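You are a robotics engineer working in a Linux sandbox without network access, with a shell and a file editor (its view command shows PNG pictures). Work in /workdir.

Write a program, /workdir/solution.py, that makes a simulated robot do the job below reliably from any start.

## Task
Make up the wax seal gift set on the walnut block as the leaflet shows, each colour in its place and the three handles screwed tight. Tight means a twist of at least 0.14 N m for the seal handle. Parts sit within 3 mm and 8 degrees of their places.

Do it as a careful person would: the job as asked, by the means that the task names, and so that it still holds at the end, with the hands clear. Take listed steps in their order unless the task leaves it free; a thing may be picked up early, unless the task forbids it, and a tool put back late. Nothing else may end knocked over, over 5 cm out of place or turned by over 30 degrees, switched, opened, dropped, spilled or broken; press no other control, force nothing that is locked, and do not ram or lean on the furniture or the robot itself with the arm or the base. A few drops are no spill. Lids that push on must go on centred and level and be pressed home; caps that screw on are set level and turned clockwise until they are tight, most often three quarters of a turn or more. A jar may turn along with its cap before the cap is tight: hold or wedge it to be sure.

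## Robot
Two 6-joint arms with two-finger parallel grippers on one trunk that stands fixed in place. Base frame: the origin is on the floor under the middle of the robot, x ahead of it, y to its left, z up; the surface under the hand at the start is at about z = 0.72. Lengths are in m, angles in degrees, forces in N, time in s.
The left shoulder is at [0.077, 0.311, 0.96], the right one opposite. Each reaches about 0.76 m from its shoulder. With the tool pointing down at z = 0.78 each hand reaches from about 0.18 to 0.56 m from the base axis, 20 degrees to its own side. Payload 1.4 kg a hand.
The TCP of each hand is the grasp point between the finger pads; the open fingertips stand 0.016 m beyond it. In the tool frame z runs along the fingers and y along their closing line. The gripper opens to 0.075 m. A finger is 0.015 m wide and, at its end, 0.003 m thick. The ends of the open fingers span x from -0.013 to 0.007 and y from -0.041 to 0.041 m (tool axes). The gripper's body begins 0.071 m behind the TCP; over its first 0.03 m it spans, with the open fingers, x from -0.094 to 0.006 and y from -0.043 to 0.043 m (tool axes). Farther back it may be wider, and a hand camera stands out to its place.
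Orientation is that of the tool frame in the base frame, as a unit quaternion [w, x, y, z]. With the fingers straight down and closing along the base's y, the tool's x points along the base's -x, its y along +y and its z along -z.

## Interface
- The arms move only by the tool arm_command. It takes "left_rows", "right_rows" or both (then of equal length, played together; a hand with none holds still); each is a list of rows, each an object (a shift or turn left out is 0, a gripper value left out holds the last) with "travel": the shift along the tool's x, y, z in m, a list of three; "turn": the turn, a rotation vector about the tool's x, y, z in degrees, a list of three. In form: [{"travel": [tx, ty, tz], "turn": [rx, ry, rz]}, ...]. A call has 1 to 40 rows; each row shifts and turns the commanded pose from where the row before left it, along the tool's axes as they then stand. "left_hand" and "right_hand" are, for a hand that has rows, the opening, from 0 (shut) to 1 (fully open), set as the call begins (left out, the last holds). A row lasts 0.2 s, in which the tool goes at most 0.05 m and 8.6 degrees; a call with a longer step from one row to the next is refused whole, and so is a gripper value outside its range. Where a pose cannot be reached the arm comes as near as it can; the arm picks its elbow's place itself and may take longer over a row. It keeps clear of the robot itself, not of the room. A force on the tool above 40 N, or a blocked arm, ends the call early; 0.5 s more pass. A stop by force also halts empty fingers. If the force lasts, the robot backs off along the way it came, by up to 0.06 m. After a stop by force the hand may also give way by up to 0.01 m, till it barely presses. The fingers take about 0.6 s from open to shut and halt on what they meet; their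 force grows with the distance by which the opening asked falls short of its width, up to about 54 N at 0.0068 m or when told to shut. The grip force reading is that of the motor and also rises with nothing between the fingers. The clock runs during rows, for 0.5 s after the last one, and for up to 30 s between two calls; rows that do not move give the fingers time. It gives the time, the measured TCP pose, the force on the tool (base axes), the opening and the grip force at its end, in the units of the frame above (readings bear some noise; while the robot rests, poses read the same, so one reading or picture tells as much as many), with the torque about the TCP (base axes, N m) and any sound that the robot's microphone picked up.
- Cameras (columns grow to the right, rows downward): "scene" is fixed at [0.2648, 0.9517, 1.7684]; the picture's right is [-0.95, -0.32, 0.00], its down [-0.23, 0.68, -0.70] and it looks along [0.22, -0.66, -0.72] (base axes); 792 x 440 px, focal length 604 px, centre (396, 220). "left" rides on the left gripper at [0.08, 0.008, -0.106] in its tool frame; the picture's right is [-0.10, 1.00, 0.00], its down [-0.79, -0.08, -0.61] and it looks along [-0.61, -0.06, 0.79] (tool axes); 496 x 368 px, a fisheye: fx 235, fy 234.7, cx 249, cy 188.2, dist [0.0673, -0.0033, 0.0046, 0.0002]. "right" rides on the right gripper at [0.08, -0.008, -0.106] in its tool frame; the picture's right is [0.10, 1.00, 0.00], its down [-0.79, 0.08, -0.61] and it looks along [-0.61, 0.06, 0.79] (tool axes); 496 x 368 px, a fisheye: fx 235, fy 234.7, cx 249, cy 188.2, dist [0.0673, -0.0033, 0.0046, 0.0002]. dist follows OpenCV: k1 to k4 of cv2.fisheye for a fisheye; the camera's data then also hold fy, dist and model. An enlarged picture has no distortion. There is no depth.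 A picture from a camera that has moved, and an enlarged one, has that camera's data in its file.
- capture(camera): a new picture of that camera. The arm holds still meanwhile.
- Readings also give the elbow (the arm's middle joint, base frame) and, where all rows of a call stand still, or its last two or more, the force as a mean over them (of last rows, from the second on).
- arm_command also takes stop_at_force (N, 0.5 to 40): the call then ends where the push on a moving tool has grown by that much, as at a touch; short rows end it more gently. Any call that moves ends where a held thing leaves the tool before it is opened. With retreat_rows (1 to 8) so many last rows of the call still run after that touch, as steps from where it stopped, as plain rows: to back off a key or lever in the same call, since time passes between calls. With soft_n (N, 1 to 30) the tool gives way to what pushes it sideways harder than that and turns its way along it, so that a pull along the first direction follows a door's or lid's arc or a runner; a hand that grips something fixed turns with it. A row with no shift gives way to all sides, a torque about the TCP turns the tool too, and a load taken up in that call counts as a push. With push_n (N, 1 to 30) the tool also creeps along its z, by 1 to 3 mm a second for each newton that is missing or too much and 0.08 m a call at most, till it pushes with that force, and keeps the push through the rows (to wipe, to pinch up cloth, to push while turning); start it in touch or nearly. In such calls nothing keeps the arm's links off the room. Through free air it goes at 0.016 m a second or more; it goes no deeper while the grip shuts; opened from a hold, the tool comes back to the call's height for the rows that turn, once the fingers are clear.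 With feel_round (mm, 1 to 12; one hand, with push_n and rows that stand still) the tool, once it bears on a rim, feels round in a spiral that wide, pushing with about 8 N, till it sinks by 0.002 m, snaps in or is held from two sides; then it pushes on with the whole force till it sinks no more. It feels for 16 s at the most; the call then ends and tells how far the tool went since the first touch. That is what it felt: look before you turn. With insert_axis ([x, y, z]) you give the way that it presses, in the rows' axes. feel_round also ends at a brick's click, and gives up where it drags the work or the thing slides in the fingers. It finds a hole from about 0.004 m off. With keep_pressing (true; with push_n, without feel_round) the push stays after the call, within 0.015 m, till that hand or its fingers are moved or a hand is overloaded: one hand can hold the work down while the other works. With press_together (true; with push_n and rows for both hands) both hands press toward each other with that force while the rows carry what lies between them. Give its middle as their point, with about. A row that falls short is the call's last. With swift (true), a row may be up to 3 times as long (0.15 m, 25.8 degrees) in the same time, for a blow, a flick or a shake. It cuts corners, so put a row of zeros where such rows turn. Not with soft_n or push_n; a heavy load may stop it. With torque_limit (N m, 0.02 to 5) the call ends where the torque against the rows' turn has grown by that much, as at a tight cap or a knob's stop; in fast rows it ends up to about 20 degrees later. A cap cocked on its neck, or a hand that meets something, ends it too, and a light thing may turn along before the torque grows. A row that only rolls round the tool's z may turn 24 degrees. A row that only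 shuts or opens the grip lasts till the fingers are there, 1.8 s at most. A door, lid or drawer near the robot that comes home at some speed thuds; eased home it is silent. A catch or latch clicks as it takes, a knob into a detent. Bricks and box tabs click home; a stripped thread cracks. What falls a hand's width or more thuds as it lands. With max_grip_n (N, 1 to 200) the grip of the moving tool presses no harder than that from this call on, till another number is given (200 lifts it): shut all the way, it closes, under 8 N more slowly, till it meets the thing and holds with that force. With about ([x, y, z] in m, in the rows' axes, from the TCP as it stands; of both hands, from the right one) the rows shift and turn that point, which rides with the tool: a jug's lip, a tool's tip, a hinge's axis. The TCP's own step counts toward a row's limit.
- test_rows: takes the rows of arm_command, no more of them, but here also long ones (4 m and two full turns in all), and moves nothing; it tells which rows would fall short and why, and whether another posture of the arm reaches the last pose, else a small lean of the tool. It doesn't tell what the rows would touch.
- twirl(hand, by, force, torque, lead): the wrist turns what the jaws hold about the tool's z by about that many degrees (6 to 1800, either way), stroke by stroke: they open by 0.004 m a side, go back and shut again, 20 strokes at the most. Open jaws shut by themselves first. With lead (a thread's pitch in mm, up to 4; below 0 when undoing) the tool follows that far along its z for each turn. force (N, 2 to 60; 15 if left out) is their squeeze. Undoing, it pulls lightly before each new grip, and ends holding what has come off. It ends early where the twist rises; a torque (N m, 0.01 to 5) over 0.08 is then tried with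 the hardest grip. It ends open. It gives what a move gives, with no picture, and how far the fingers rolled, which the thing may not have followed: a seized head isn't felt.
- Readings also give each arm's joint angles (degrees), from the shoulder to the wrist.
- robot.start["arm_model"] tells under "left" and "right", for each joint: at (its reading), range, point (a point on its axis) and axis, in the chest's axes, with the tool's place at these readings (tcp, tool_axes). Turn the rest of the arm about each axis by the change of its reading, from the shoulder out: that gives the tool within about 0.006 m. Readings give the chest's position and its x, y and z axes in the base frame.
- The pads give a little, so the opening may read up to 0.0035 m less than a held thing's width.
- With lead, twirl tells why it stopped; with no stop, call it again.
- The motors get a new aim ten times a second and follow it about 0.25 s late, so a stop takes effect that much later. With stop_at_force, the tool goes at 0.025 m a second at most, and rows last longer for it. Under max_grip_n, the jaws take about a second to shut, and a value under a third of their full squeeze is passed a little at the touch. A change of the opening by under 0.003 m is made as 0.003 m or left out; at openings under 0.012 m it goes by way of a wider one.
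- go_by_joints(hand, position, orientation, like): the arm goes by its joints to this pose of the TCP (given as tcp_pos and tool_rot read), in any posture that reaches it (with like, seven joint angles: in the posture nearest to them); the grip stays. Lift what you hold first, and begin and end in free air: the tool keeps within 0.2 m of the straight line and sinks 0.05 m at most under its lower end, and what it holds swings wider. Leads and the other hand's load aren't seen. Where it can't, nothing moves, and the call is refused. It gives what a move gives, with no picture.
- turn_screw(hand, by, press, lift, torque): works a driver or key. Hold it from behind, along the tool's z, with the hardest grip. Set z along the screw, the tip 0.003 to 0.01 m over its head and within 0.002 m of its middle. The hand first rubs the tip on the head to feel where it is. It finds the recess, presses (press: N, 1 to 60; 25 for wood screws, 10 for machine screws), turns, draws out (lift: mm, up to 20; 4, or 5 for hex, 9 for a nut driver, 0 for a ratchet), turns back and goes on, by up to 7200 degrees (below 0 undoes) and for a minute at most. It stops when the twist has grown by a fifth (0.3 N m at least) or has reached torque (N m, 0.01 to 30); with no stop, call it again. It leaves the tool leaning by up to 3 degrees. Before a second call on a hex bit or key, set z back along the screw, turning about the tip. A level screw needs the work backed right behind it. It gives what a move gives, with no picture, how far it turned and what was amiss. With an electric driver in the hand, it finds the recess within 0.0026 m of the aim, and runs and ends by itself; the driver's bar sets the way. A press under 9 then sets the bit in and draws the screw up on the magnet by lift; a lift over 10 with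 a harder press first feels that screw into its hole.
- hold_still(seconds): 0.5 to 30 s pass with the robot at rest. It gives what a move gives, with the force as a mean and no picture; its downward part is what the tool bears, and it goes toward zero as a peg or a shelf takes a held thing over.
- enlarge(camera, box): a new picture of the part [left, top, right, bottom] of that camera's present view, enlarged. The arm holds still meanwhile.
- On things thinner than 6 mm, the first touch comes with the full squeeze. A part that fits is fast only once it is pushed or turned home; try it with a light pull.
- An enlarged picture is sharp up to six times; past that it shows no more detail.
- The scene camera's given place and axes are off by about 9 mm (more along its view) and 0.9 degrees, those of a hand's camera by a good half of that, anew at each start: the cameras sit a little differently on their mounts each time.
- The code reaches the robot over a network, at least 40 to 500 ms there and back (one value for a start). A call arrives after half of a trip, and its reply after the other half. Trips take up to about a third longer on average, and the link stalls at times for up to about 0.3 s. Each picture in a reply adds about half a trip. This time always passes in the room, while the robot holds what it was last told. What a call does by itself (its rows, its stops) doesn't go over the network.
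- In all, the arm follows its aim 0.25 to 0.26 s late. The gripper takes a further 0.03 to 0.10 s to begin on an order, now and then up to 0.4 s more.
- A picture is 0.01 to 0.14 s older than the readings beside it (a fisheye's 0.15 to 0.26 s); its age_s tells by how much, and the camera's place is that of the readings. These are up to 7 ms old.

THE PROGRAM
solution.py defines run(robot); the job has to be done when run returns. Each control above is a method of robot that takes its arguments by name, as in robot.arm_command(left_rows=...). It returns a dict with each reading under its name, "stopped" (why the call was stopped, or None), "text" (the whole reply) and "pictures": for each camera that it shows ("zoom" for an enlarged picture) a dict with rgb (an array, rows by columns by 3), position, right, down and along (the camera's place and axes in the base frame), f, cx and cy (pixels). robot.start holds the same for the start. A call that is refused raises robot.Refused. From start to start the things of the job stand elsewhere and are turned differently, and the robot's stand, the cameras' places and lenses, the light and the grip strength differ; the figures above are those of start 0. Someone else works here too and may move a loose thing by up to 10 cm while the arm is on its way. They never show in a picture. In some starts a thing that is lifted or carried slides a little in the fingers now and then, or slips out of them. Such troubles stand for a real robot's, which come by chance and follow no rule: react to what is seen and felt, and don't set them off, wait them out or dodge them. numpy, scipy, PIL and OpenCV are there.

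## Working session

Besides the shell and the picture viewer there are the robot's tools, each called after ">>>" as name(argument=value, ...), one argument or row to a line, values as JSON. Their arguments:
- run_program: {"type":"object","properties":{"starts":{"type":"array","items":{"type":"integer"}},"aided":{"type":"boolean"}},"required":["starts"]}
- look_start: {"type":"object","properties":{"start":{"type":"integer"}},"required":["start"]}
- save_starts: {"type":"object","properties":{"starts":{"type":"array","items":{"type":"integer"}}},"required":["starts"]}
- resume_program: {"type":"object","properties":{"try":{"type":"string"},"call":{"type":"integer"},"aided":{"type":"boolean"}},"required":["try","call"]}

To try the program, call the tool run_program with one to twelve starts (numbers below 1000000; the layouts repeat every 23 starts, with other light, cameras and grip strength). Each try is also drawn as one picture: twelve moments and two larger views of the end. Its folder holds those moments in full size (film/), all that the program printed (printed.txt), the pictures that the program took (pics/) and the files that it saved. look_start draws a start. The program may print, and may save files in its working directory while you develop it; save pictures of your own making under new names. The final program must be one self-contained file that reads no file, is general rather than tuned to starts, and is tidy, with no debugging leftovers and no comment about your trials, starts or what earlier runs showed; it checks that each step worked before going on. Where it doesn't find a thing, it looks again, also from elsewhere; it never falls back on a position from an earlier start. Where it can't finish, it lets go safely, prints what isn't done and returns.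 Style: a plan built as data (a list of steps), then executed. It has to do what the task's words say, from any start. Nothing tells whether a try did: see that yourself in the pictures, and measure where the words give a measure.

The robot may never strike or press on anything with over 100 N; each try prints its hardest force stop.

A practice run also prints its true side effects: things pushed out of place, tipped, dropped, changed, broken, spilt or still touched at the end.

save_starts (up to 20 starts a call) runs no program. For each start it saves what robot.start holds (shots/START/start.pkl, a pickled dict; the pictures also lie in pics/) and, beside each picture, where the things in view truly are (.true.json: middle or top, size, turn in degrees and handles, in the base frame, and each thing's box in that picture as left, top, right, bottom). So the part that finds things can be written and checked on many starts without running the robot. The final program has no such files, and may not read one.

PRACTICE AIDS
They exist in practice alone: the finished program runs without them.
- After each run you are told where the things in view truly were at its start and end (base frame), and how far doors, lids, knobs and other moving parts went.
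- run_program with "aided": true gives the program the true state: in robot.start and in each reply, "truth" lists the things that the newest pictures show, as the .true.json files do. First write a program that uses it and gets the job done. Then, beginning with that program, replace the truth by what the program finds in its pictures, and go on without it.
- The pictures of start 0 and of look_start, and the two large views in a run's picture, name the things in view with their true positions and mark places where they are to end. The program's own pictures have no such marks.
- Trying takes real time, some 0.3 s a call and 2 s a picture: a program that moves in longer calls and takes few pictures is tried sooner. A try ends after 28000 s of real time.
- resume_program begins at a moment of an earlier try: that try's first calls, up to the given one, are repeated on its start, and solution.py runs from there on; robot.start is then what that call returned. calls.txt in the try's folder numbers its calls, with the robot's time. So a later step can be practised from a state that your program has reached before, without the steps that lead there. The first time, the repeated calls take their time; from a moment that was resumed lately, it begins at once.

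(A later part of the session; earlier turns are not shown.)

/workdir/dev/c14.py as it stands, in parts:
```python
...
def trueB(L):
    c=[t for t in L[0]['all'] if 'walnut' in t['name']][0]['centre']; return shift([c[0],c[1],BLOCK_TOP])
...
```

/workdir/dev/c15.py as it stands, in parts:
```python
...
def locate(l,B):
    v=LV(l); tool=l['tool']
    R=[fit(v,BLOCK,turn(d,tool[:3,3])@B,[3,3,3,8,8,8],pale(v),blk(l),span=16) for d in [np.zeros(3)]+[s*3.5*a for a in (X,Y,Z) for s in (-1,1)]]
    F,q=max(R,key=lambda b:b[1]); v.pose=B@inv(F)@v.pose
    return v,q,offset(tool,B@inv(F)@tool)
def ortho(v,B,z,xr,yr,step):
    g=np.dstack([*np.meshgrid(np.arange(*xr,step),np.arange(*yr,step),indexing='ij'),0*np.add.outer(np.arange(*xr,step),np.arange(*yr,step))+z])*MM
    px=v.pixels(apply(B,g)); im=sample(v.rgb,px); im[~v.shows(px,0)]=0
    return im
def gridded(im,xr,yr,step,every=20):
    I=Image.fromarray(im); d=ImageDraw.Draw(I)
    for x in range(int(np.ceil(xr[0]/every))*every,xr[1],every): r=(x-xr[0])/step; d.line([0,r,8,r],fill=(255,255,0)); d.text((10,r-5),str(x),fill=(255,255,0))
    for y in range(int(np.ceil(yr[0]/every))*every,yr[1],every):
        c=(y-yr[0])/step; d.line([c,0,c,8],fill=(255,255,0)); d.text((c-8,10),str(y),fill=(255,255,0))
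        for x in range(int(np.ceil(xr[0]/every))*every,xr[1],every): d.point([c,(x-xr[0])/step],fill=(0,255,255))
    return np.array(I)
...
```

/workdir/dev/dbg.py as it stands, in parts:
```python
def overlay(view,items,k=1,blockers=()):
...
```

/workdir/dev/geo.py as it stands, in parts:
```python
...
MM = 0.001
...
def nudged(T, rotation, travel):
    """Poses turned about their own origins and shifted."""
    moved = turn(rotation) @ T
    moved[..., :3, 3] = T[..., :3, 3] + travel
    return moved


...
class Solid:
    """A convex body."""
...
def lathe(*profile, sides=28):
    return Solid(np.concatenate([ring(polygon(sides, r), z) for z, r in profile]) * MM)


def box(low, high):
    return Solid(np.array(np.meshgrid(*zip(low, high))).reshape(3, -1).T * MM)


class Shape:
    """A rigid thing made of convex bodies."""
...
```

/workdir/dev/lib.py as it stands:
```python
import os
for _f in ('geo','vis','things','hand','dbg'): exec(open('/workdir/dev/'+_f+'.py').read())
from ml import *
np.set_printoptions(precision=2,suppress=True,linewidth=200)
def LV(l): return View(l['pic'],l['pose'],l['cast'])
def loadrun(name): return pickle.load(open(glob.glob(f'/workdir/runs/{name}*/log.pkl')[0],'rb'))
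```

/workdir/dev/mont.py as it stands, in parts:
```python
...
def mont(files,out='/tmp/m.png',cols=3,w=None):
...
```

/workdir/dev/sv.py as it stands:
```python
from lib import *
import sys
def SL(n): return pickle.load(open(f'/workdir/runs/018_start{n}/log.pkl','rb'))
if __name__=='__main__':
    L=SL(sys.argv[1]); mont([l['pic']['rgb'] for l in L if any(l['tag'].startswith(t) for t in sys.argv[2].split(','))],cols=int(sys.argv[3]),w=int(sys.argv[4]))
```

View /tmp/m.png

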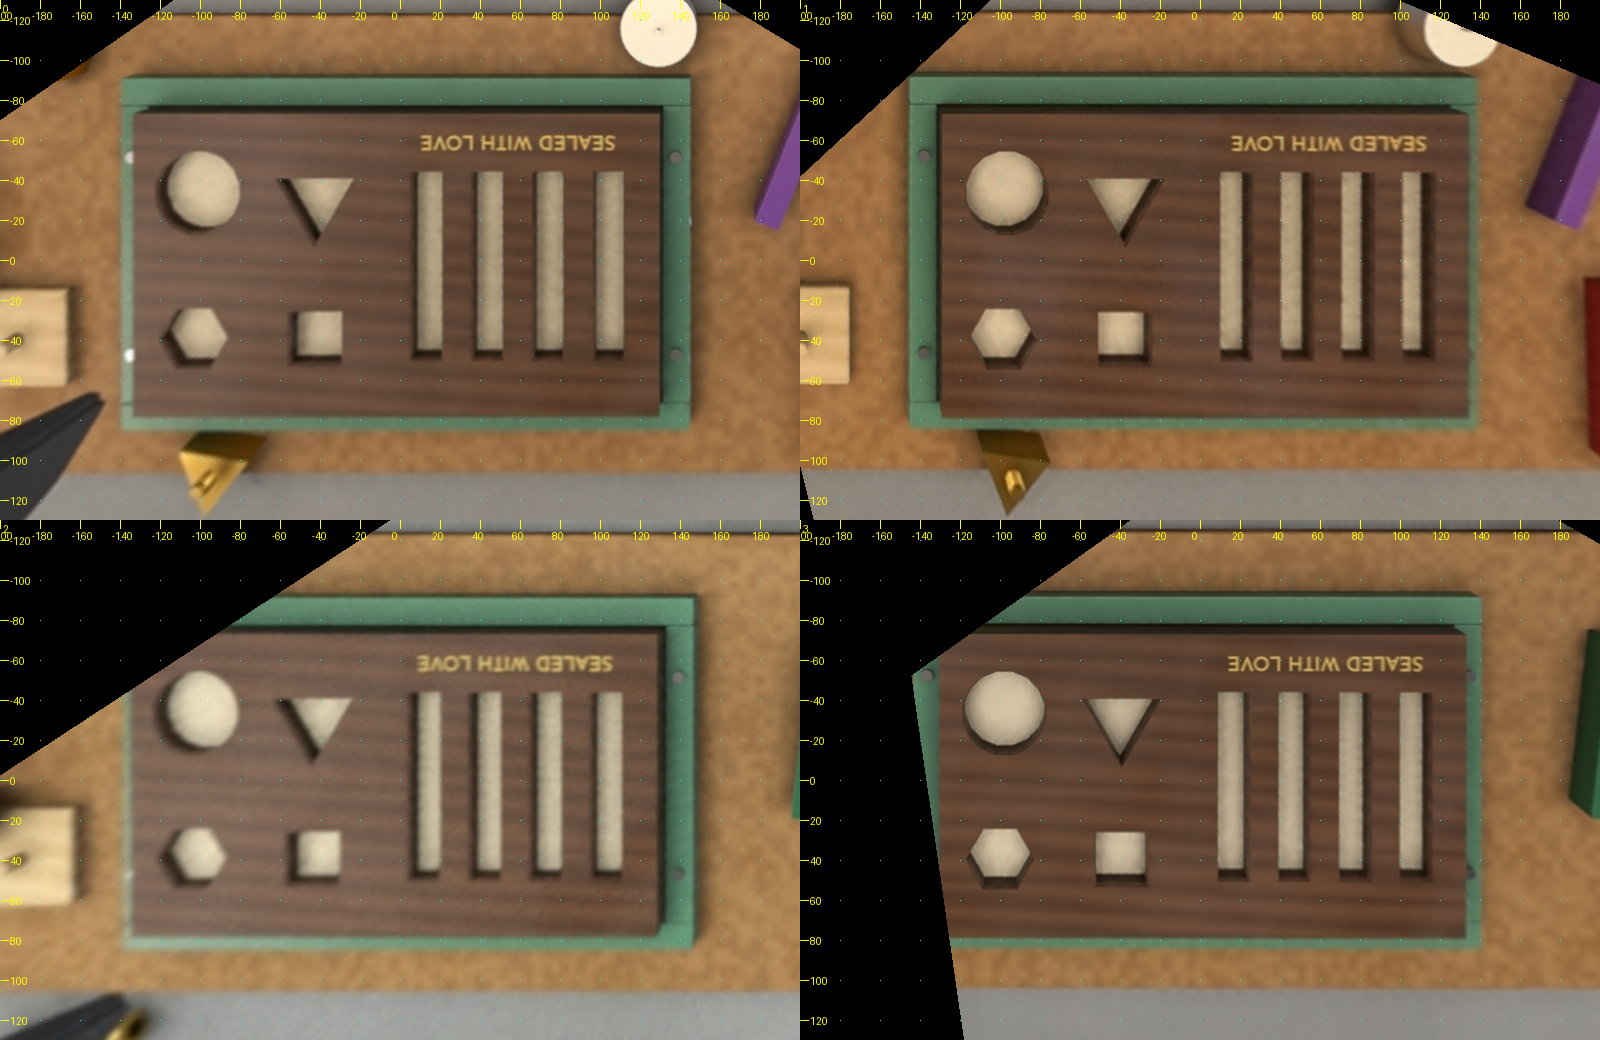

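```bash
cd /workdir/dev; cat > c16.py <<'E'
from c15 import *
BOARD=box((-120,-370,-28),(120,370,-19)); FRAME=box((-88,-143,-19),(88,143,-10)); STRIP=box((20,-350,-19),(70,-170,-13))
PEGS=[Solid(lathe((-13,3),(-4,3),sides=10).corners+np.array([45,y,0])*MM) for y in (-200,-260,-320)]
S=Shape(BOARD,FRAME,STRIP,*PEGS,box((-75,-130,-19),(75,130,0)))
out=[]
for n,i in ((4,13),(4,16),(0,13),(11,14),(11,15),(0,3)):
    L=SL(n); B=trueB(L); v,q,e=locate(L[i],B); out.append(overlay(v,[(S,B,(255,0,0))],1))
mont(out)
E
python3 c16.py
```

```text
(no output)
```

View /tmp/m.png

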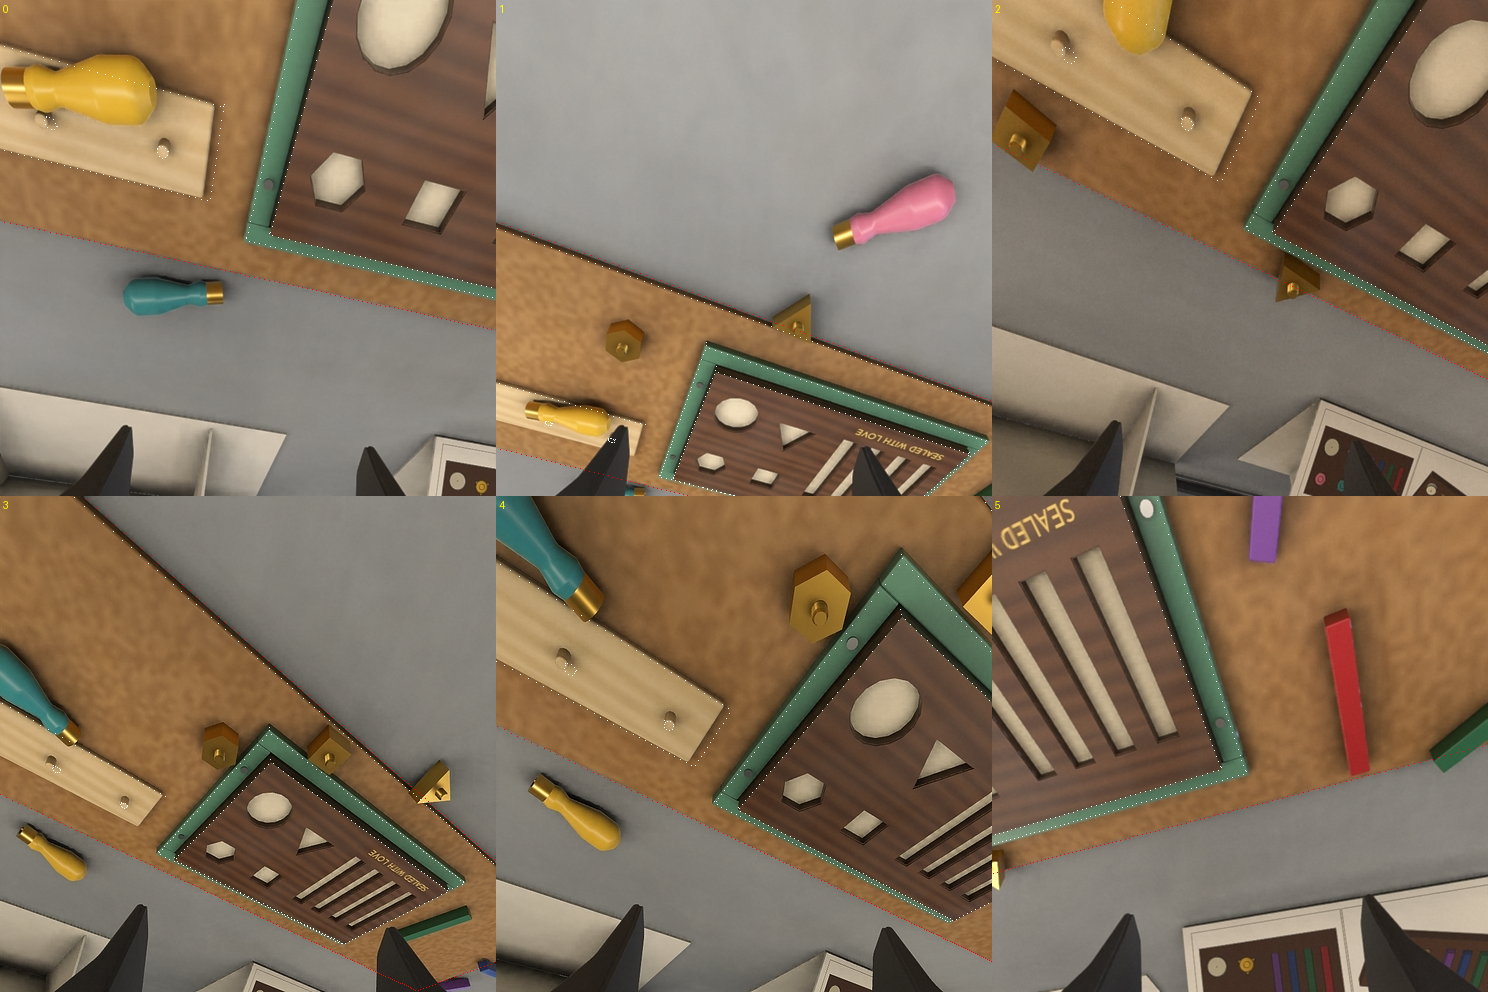

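```bash
cd /workdir/dev; cat > c17.py <<'E'
from c15 import *
def corrected(n):
    L=SL(n); B=trueB(L); E={}
    for l in L:
        if l['tag']=='block': E[l['hand']]=locate(l,B)[2]
    for l in L:
        l['tool']=nudged(l['tool'],*E[l['hand']]); l['pose']=l['tool']@l['mount']
    return L,B
if __name__=='__main__':
  out=[]; D={}
  for n in range(12): D[n]=corrected(n)
  pickle.dump({n:([(l['tool'],l['pose']) for l in L],B) for n,(L,B) in D.items()},open('/workdir/dev/poses018.pkl','wb'))
  for n in (4,9,11):
    L,B=D[n]; xr,yr=(-420,420),(-800,800); im=None
    for l in L:
        if l['tag']=='survey':
            v=LV(l); o=ortho(v,B,-28,xr,yr,2); im=o if im is None else np.where((im.sum(2,keepdims=True)==0),o,im)
    out.append(gridded(im,xr,yr,2,100))
  mont(out,cols=2)
E
python3 c17.py
```

```text
(no output)
```

View /tmp/m.png

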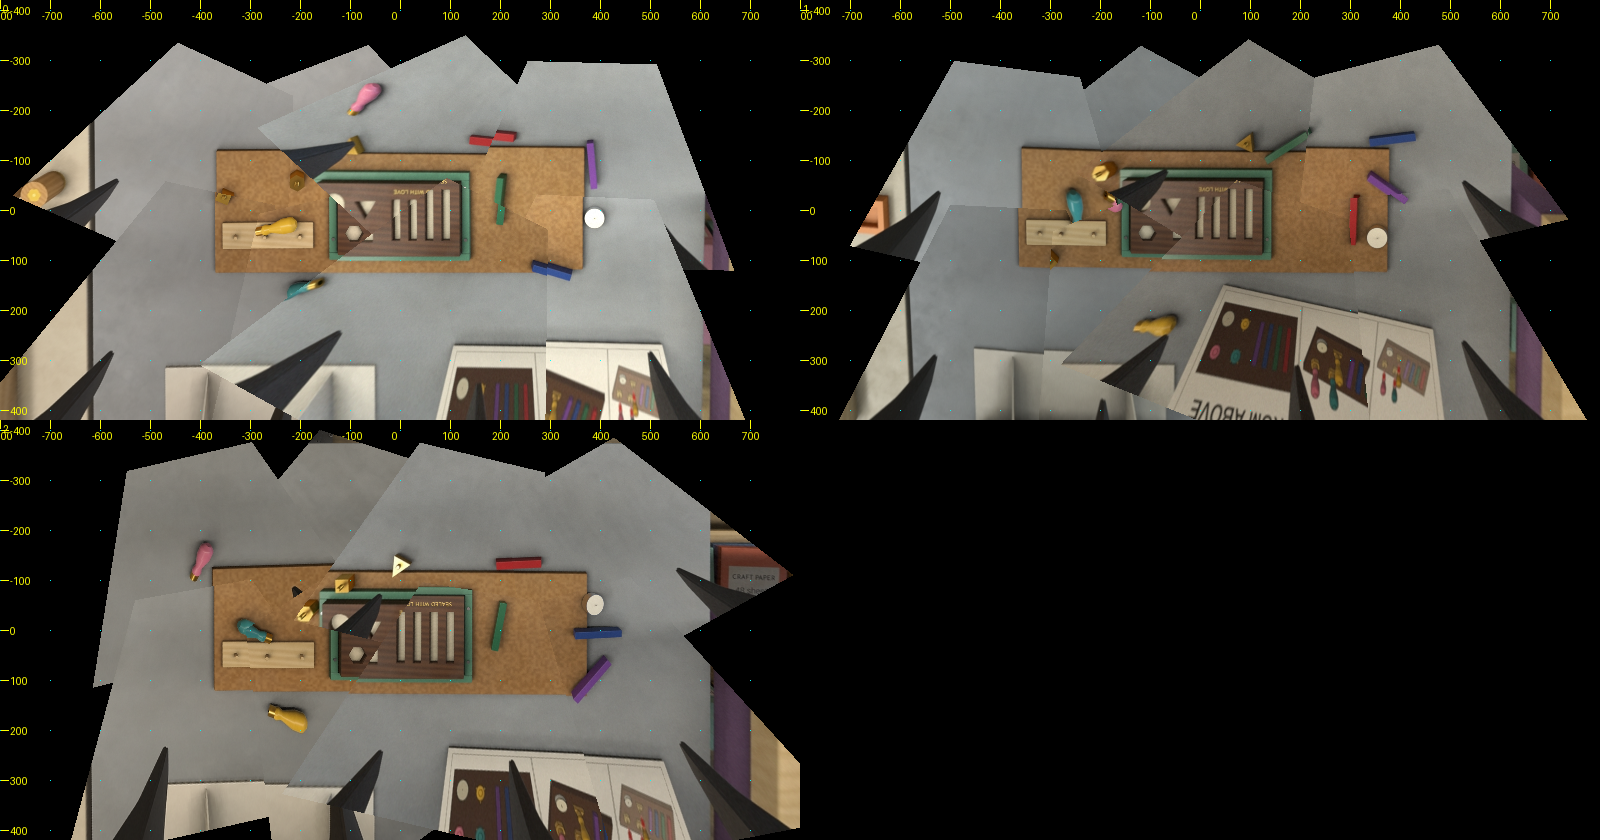

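```bash
cd /workdir/dev; cat > c18.py <<'E'
from sv import *
out=[]
for n in range(12):
    for l in SL(n):
        if 'die' in l['tag']: out.append(np.ascontiguousarray(l['pic']['rgb'][148:348,148:348]))
mont(out,cols=9,w=176)
E
python3 c18.py
```

```text
(no output)
```

View /tmp/m.png

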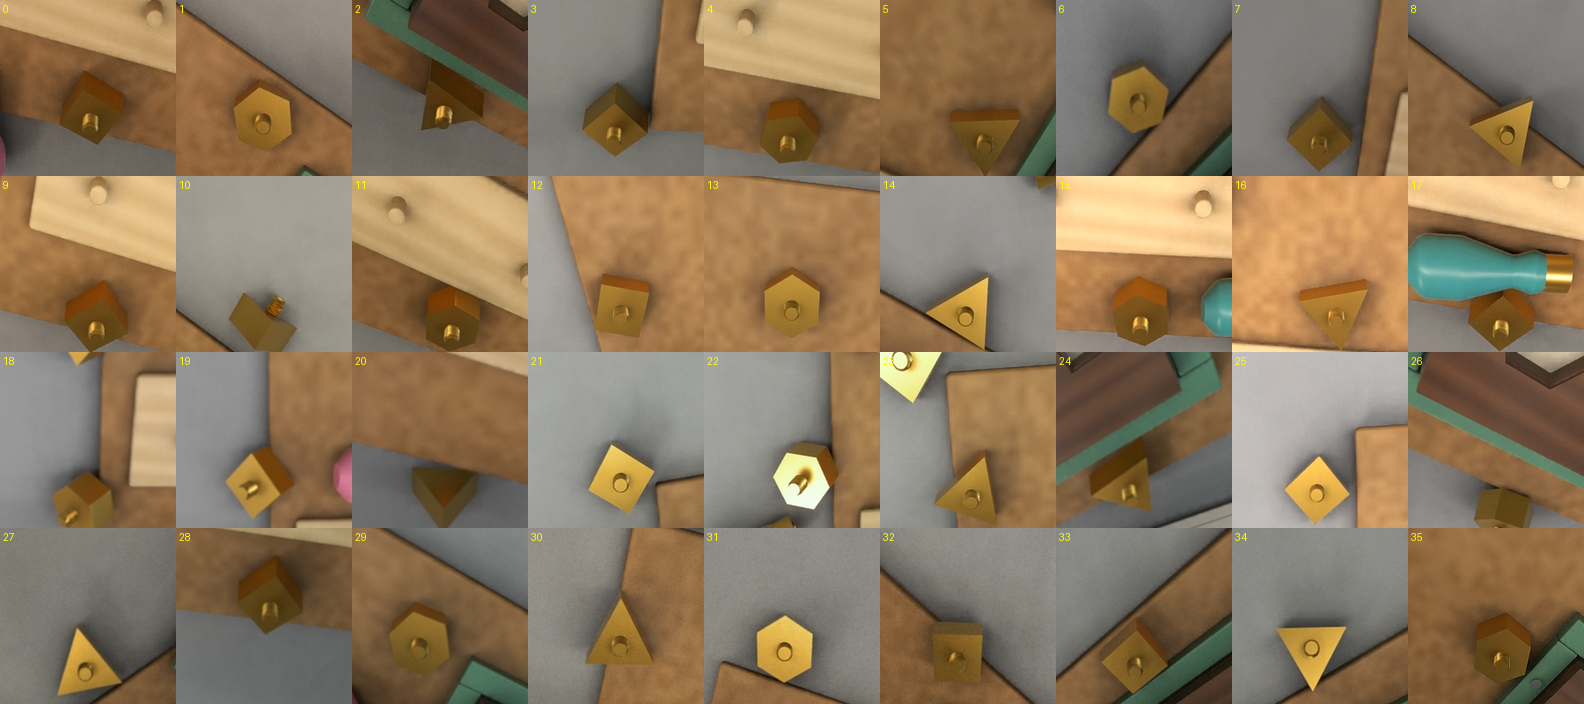

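```bash
cd /workdir; ls; ls dev; wc -l dev/*.py
```

```text
dev
pics
runs
shots
solution.py
start0
am.py
c1.py
c10.py
c11.py
c12.py
c13.py
c14.py
c15.py
c16.py
c17.py
c18.py
c2.py
c3.py
c4.py
c5.py
c6.py
c7.py
c8.py
c9.py
dbg.py
e1.py
e10.py
e2.py
e3.py
e4.py
e5.py
e6.py
e7.py
e8.py
e9.py
explib.py
geo.py
grid.py
hand.py
kin.py
lib.py
mk.sh
ml.py
mont.py
poses018.pkl
rec.py
sv.py
t1.py
things.py
vis.py
xl.py
    6 dev/am.py
   17 dev/c1.py
   35 dev/c10.py
   21 dev/c11.py
    6 dev/c12.py
   14 dev/c13.py
   33 dev/c14.py
   30 dev/c15.py
    8 dev/c16.py
   19 dev/c17.py
    6 dev/c18.py
   90 dev/c2.py
   22 dev/c3.py
   49 dev/c4.py
   29 dev/c5.py
    5 dev/c6.py
   28 dev/c7.py
   14 dev/c8.py
    9 dev/c9.py
   13 dev/dbg.py
   21 dev/e1.py
   21 dev/e10.py
   48 dev/e2.py
   25 dev/e3.py
   23 dev/e4.py
   45 dev/e5.py
   12 dev/e6.py
   33 dev/e7.py
   21 dev/e8.py
   20 dev/e9.py
   37 dev/explib.py
  168 dev/geo.py
   10 dev/grid.py
  151 dev/hand.py
   74 dev/kin.py
    6 dev/lib.py
    9 dev/ml.py
   19 dev/mont.py
   33 dev/rec.py
    5 dev/sv.py
   16 dev/t1.py
   58 dev/things.py
  101 dev/vis.py
   48 dev/xl.py
 1458 total
```

```bash
cd /workdir/dev; cat geo.py vis.py things.py
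```

```text
import cv2
import numpy as np
from scipy.spatial import ConvexHull
from scipy.spatial.transform import Rotation

# ---------------------------------------------------------------- geometry

MM = 0.001
X, Y, Z = np.eye(3)


def unit(v):
    v = np.asarray(v, float)
    return v / np.maximum(np.linalg.norm(v, axis=-1, keepdims=True), 1e-12)


def length(v):
    return np.linalg.norm(v, axis=-1)


def shift(p):
    T = np.eye(4)
    T[:3, 3] = p
    return T


def frame(R, p=(0, 0, 0)):
    T = shift(p)
    T[:3, :3] = R
    return T


def turn(vector, about=(0, 0, 0)):
    """Rotation by a vector in degrees about a point."""
    R = cv2.Rodrigues(np.radians(np.asarray(vector, float)))[0]
    return frame(R, about - R @ about)


def turn_of(T):
    return Rotation.from_matrix(T[:3, :3]).as_rotvec(degrees=True)


def inv(T):
    return np.linalg.inv(T)


def apply(T, points):
    return np.asarray(points) @ T[:3, :3].T + T[:3, 3]


def angle(a, b):
    return np.degrees(np.arccos(np.clip(unit(a) @ unit(b), -1, 1)))


def swing(a, b):
    """Rotation vector of the shortest turn from direction a to direction b."""
    return unit(np.cross(a, b) + 1e-9 * X) * angle(a, b)


def offset(A, B):
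    """What takes pose A to pose B: a rotation vector and a shift, in the axes that both are given in."""
    return turn_of(B @ inv(A)), B[:3, 3] - A[:3, 3]


def nudged(T, rotation, travel):
    """Poses turned about their own origins and shifted."""
    moved = turn(rotation) @ T
    moved[..., :3, 3] = T[..., :3, 3] + travel
    return moved


def polygon(sides, inner, phase=0.0):
    a = np.radians(phase + (np.arange(sides) + 0.5) * 360 / sides)
    return inner / np.cos(np.pi / sides) * np.stack([np.cos(a), np.sin(a)], 1)


def rectangle(x, y):
    return np.array([[x, y], [-x, y], [-x, -y], [x, -y]]) / 2


def ring(outline, z):
    return np.c_[outline, np.full(len(outline), z)]


def spread(A, B, gap):
    """Points about a gap apart on the segments A-B, and the segment of each."""
    count = np.maximum(1, np.round(length(B - A) / gap)).astype(int)
    index = np.repeat(np.arange(len(A)), count)
    part = (np.arange(count.sum()) - np.repeat(np.cumsum(count) - count, count) + 0.5) / count[index]
    return A[index] + (B - A)[index] * part[:, None], index


class Solid:
    """A convex body."""

    def __init__(self, corners):
        hull = ConvexHull(corners)
        self.corners = hull.points[hull.vertices]
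        self.planes = hull.equations[np.unique(hull.equations.round(5) + 0.0, axis=0, return_index=True)[1]]
        face = np.repeat(np.arange(len(hull.simplices)), 3)
        k = np.tile(np.arange(3), len(hull.simplices))
        other = hull.neighbors[face, k]
        bend = (hull.equations[face, :3] * hull.equations[other, :3]).sum(1)
        keep = (face < other) & (bend < 0.9999)
        self.ends = [hull.points[hull.simplices[face, (k + i) % 3]][keep] for i in (1, 2)]
        self.sides = hull.equations[face[keep]], hull.equations[other[keep]]
        self.sharp = bend[keep] < 0.6
        self.middle = self.corners.mean(0)
        self.radius = length(self.corners - self.middle).max()

    def distance(self, points):
        return (points @ self.planes[:, :3].T + self.planes[:, 3]).max(-1)

    def entry(self, eye, points):
        """How far from the eye to each point the line of sight enters the body (inf where it misses)."""
        start = self.planes @ np.r_[eye, 1]
        slope = (points - eye) @ self.planes[:, :3].T + 1e-12
        t = -start / slope
        enter, leave = np.where(slope < 0, t, 0).max(1), np.where(slope > 0, t, np.inf).min(1)
        return np.where(enter < leave, enter, np.inf)

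    def edges(self, eye, gap):
        """Points on the edges that face the eye, their directions, and which of them lie on the outline."""
        first, second = (side @ np.r_[eye, 1] > 0 for side in self.sides)
        keep = (first != second) | (first & self.sharp)
        A, B = (end[keep] for end in self.ends)
        points, i = spread(A, B, gap)
        along = unit(B - A)[i]
        along *= np.sign((np.cross(points - eye, along) * (self.middle - points)).sum(1))[:, None]
        return points, along, (first != second)[keep][i]


def prism(outline, low, high):
    return Solid(np.r_[ring(outline, low), ring(outline, high)] * MM)


def lathe(*profile, sides=28):
    return Solid(np.concatenate([ring(polygon(sides, r), z) for z, r in profile]) * MM)


def box(low, high):
    return Solid(np.array(np.meshgrid(*zip(low, high))).reshape(3, -1).T * MM)


class Shape:
    """A rigid thing made of convex bodies."""

    def __init__(self, *solids):
        self.solids = solids
        self.corners = np.concatenate([s.corners for s in solids])

    def distance(self, points):
        return np.min([s.distance(points) for s in self.solids], 0)

    def entry(self, eye, points):
        return np.min([s.entry(eye, points) for s in self.solids], 0)

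    def edges(self, eye, gap):
        """Visible edge points; along an outline the thing lies to the right in the picture."""
        found = []
        for solid in self.solids:
            points, along, outline = solid.edges(eye, gap)
            beside = points - 0.2 * MM * unit(np.cross(points - eye, along))
            entry = np.min([np.full(len(points), np.inf)]
                           + [s.entry(eye, beside) for s in self.solids if s is not solid], 0)
            keep = (entry > 1.005) & (np.isinf(entry) | (entry > 1.02) | ~outline)
            found.append((points[keep], along[keep], (outline & np.isinf(entry))[keep]))
        return [np.concatenate(x) for x in zip(*found)]


# ---------------------------------------------------------------- pictures

def sample(image, pixels):
    grid = pixels.astype(np.float32).reshape(len(pixels), -1, 2)
    values = cv2.remap(image, grid, None, cv2.INTER_LINEAR, borderMode=cv2.BORDER_REPLICATE)
    return values.reshape(pixels.shape[:-1] + image.shape[2:])


class View:
    """An enlarged picture. tone holds log brightness, red over green and green over blue."""

    def __init__(self, picture, pose, cast=(1, 1, 1)):
        self.rgb, self.pose = picture["rgb"], pose
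        self.f, self.centre = picture["f"], np.array([picture["cx"], picture["cy"]]) - 0.5
        self.colour = cv2.GaussianBlur(self.rgb.astype(np.float32), (0, 0), 0.8) / np.float32(cast)
        r, g, b = np.moveaxis(np.log(self.colour + 15), 2, 0)
        self.tone = np.dstack([0.3 * r + 0.5 * g + 0.2 * b, 2 * (r - g), 1.5 * (g - b)])

    @property
    def eye(self):
        return self.pose[:3, 3]

    def pixels(self, points):
        local = (points - self.eye) @ self.pose[:3, :3]
        return local[..., :2] / np.maximum(local[..., 2:], 1e-3) * self.f + self.centre

    def rays(self, pixels):
        flat = (np.asarray(pixels, float) - self.centre) / self.f
        return unit(np.concatenate([flat, np.ones_like(flat[..., :1])], -1) @ self.pose[:3, :3].T)

    def on_level(self, pixels, z):
        rays = self.rays(pixels)
        return self.eye + rays * (z - self.eye[2]) / np.minimum(rays[..., 2:], -1e-3)

    def shows(self, pixels, border=3):
        return ((pixels > border) & (pixels < np.array(self.rgb.shape[1::-1]) - 1 - border)).all(-1)

    def hidden(self, points, things):
        hidden = np.zeros(len(points), bool)
        for shape, T in things:
            back = inv(T)
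            hidden |= shape.entry(apply(back, self.eye), apply(back, points)) < 0.99
        return hidden


def edge_marks(view, shape, T, likeness, blockers, span):
    """Looks across every visible edge of a shape for steps in the picture."""
    gap = max(0.6 * MM, 5 * length(T[:3, 3] - view.eye) / view.f)
    points, along, outline = shape.edges(apply(inv(T), view.eye), gap)
    points, along = apply(T, points), along @ T[:3, :3].T
    pixels = view.pixels(points)
    keep = view.shows(pixels)
    keep[keep] = ~view.hidden(points[keep], blockers)
    if keep.sum() < 12:
        return None
    points, along, outline, pixels = points[keep], along[keep], outline[keep], pixels[keep]
    tangent = unit(view.pixels(points + 1e-4 * along) - pixels)
    normal = tangent[:, ::-1] * [-1, 1]
    steps = np.arange(-np.ceil(span) - 4, np.ceil(span) + 5)
    line = pixels[:, None] + steps[:, None] * normal[:, None]
    tone = np.mean([sample(view.tone, line + k * tangent[:, None]) for k in (-2, 0, 2)], 0)
    change = length(tone[:, 2:] - tone[:, :-2])
    before, peak, after = change[:, 2:-4], change[:, 3:-3], change[:, 4:-2]
    place = steps[4:-4] + 0.5 * np.clip((before - after) / np.minimum(before - 2 * peak + after, -1e-6), -1, 1)
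    weight = (peak >= before) * (peak > after) * peak ** 2 / (peak ** 2 + 0.07 ** 2) * (peak > 0.025)
    if likeness is not None:
        like = sample(likeness, line)
        inside, outside = like[:, 7:-1], like[:, 1:-7]
        weight = weight * np.where(outline[:, None], np.clip(0.2 + 0.3 * inside + inside - outside, 0.03, 1), 0.7)
    return points, normal, place, weight, outline


def fit(view, shape, T, leeway, likeness=None, blockers=(), span=12.0, axes=np.eye(3), expected=None):
    """Moves a shape till its edges lie on the picture's, and tells what share of them do.

    leeway holds the likely turns (degrees) and shifts (mm) from the expected pose, about and along the axes."""
    expected = T if expected is None else expected
    scale = np.r_[np.radians(leeway[:3]), np.array(leeway[3:]) * MM]
    widths = [span * 0.6 ** i for i in range(12) if span * 0.6 ** i > 1.2] + [1.0, 0.8]
    for width in widths:
        marks = edge_marks(view, shape, T, likeness, blockers, 2.5 * width)
        if marks is None:
            return T, 0.0
        points, normal, place, weight, _ = marks
        local = (points - view.eye) @ view.pose[:3, :3]
        pull = np.c_[normal, -(normal * local[:, :2]).sum(1) / local[:, 2]] * view.f / local[:, 2:]
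        pull = pull @ view.pose[:3, :3].T
        J = np.c_[np.cross(points - T[:3, 3], pull) @ axes, pull @ axes] * scale
        rotation, travel = offset(T, expected)
        home = np.r_[np.radians(rotation) @ axes, travel @ axes] / scale
        step = np.zeros(6)
        for _ in range(4):
            near = weight * np.exp(-0.5 * ((place - (J @ step)[:, None]) / width) ** 2)
            total = near.sum(1) + 1e-9
            trust = total / (total + 0.15) / (2.0 * width) ** 2
            target = (near * place).sum(1) / total
            step = np.linalg.solve(J.T @ (J * trust[:, None]) + np.eye(6), J.T @ (trust * target) + home)
        T = nudged(T, axes @ np.degrees(step[:3] * scale[:3]), axes @ (step[3:] * scale[3:]))
    return T, float((weight * np.exp(-0.5 * ((place - (J @ step)[:, None]) / 1.2) ** 2)).max(1).mean())


# ---------------------------------------------------------------- the kit (mm; the block's frame has its origin
# in the middle of its top, x from the lettering to the far edge)

TABLE, BLOCK_TOP, POCKET_DEPTH = 0.720, 0.748, 6.8
POCKETS = {
    "slot 1": ((0, 105), lambda e: rectangle(91.7 + 2 * e, 14.2 + 2 * e)),
    "slot 2": ((0, 75), lambda e: rectangle(91.7 + 2 * e, 14.2 + 2 * e)),
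    "slot 3": ((0, 45), lambda e: rectangle(91.7 + 2 * e, 14.2 + 2 * e)),
    "slot 4": ((0, 15), lambda e: rectangle(91.7 + 2 * e, 14.2 + 2 * e)),
    "round": ((-36, -98), lambda e: polygon(16, 19.8 + e)),
    "triangle": ((-32, -40), lambda e: polygon(3, 10.5 + e, 180)),
    "hexagon": ((36, -100), lambda e: polygon(6, 14 + e)),
    "square": ((36, -40), lambda e: polygon(4, 12.5 + e)),
}


class BlockTop:
    """The edges of the block: those of the pale pocket floors as far as they show, the rims and the top's border."""

    def __init__(self):
        self.rings = [[ring(outline(e) + middle, z) * MM for e, z in ((0, -6.6), (0, -1), (0.75, 0))]
                      for middle, outline in POCKETS.values()]
        self.border = ring(rectangle(150, 260), 0) * MM

    def edges(self, eye, gap):
        def walk(loop, gap):
            following = np.roll(loop, -1, 0)
            points, i = spread(loop, following, gap)
            return points, -unit(following - loop)[i]

        def depth_inside(points, loop):
            seen = eye + (points - eye) * (loop[0, 2] - eye[2]) / (points[:, 2:] - eye[2])
            return ((seen[:, None] - loop) * np.cross(Z, unit(np.roll(loop, -1, 0) - loop))).sum(-1).min(1)

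        points, along = walk(self.border, 2 * gap)
        found = [(points, along, np.zeros(len(points), bool))]
        for loops in self.rings:
            for loop in loops:
                points, along = walk(loop, gap)
                inside = [depth_inside(points, other) for other in loops if other is not loop]
                pale = np.min(inside, 0) > 0
                keep = pale | ((loop is loops[2]) & (inside[0] < -3 * MM))
                found.append((points[keep], along[keep], pale[keep]))
        return [np.concatenate(x) for x in zip(*found)]


def die_shape(sides, inner, phase=0):
    return Shape(prism(polygon(sides, inner, phase), 0, 16), lathe((16, 3.95), (23.5, 3.95), (25, 2.95), sides=20))


BLOCK = BlockTop()
STICK = Shape(prism(rectangle(90, 13), 0, 15))
TEA_LIGHT = Shape(lathe((0, 18.9), (16, 18.9)))
TRIANGLE, HEXAGON, SQUARE = die_shape(3, 10, 180), die_shape(6, 13.5), die_shape(4, 12)
HANDLE = Shape(lathe((0, 7.9), (12, 7.9)), lathe((12, 7.9), (16.5, 9.4), (26, 6.9)),
               lathe((26, 6.9), (50, 13.45), (66, 13.45), (70, 11.3), (75, 5.9)))
```

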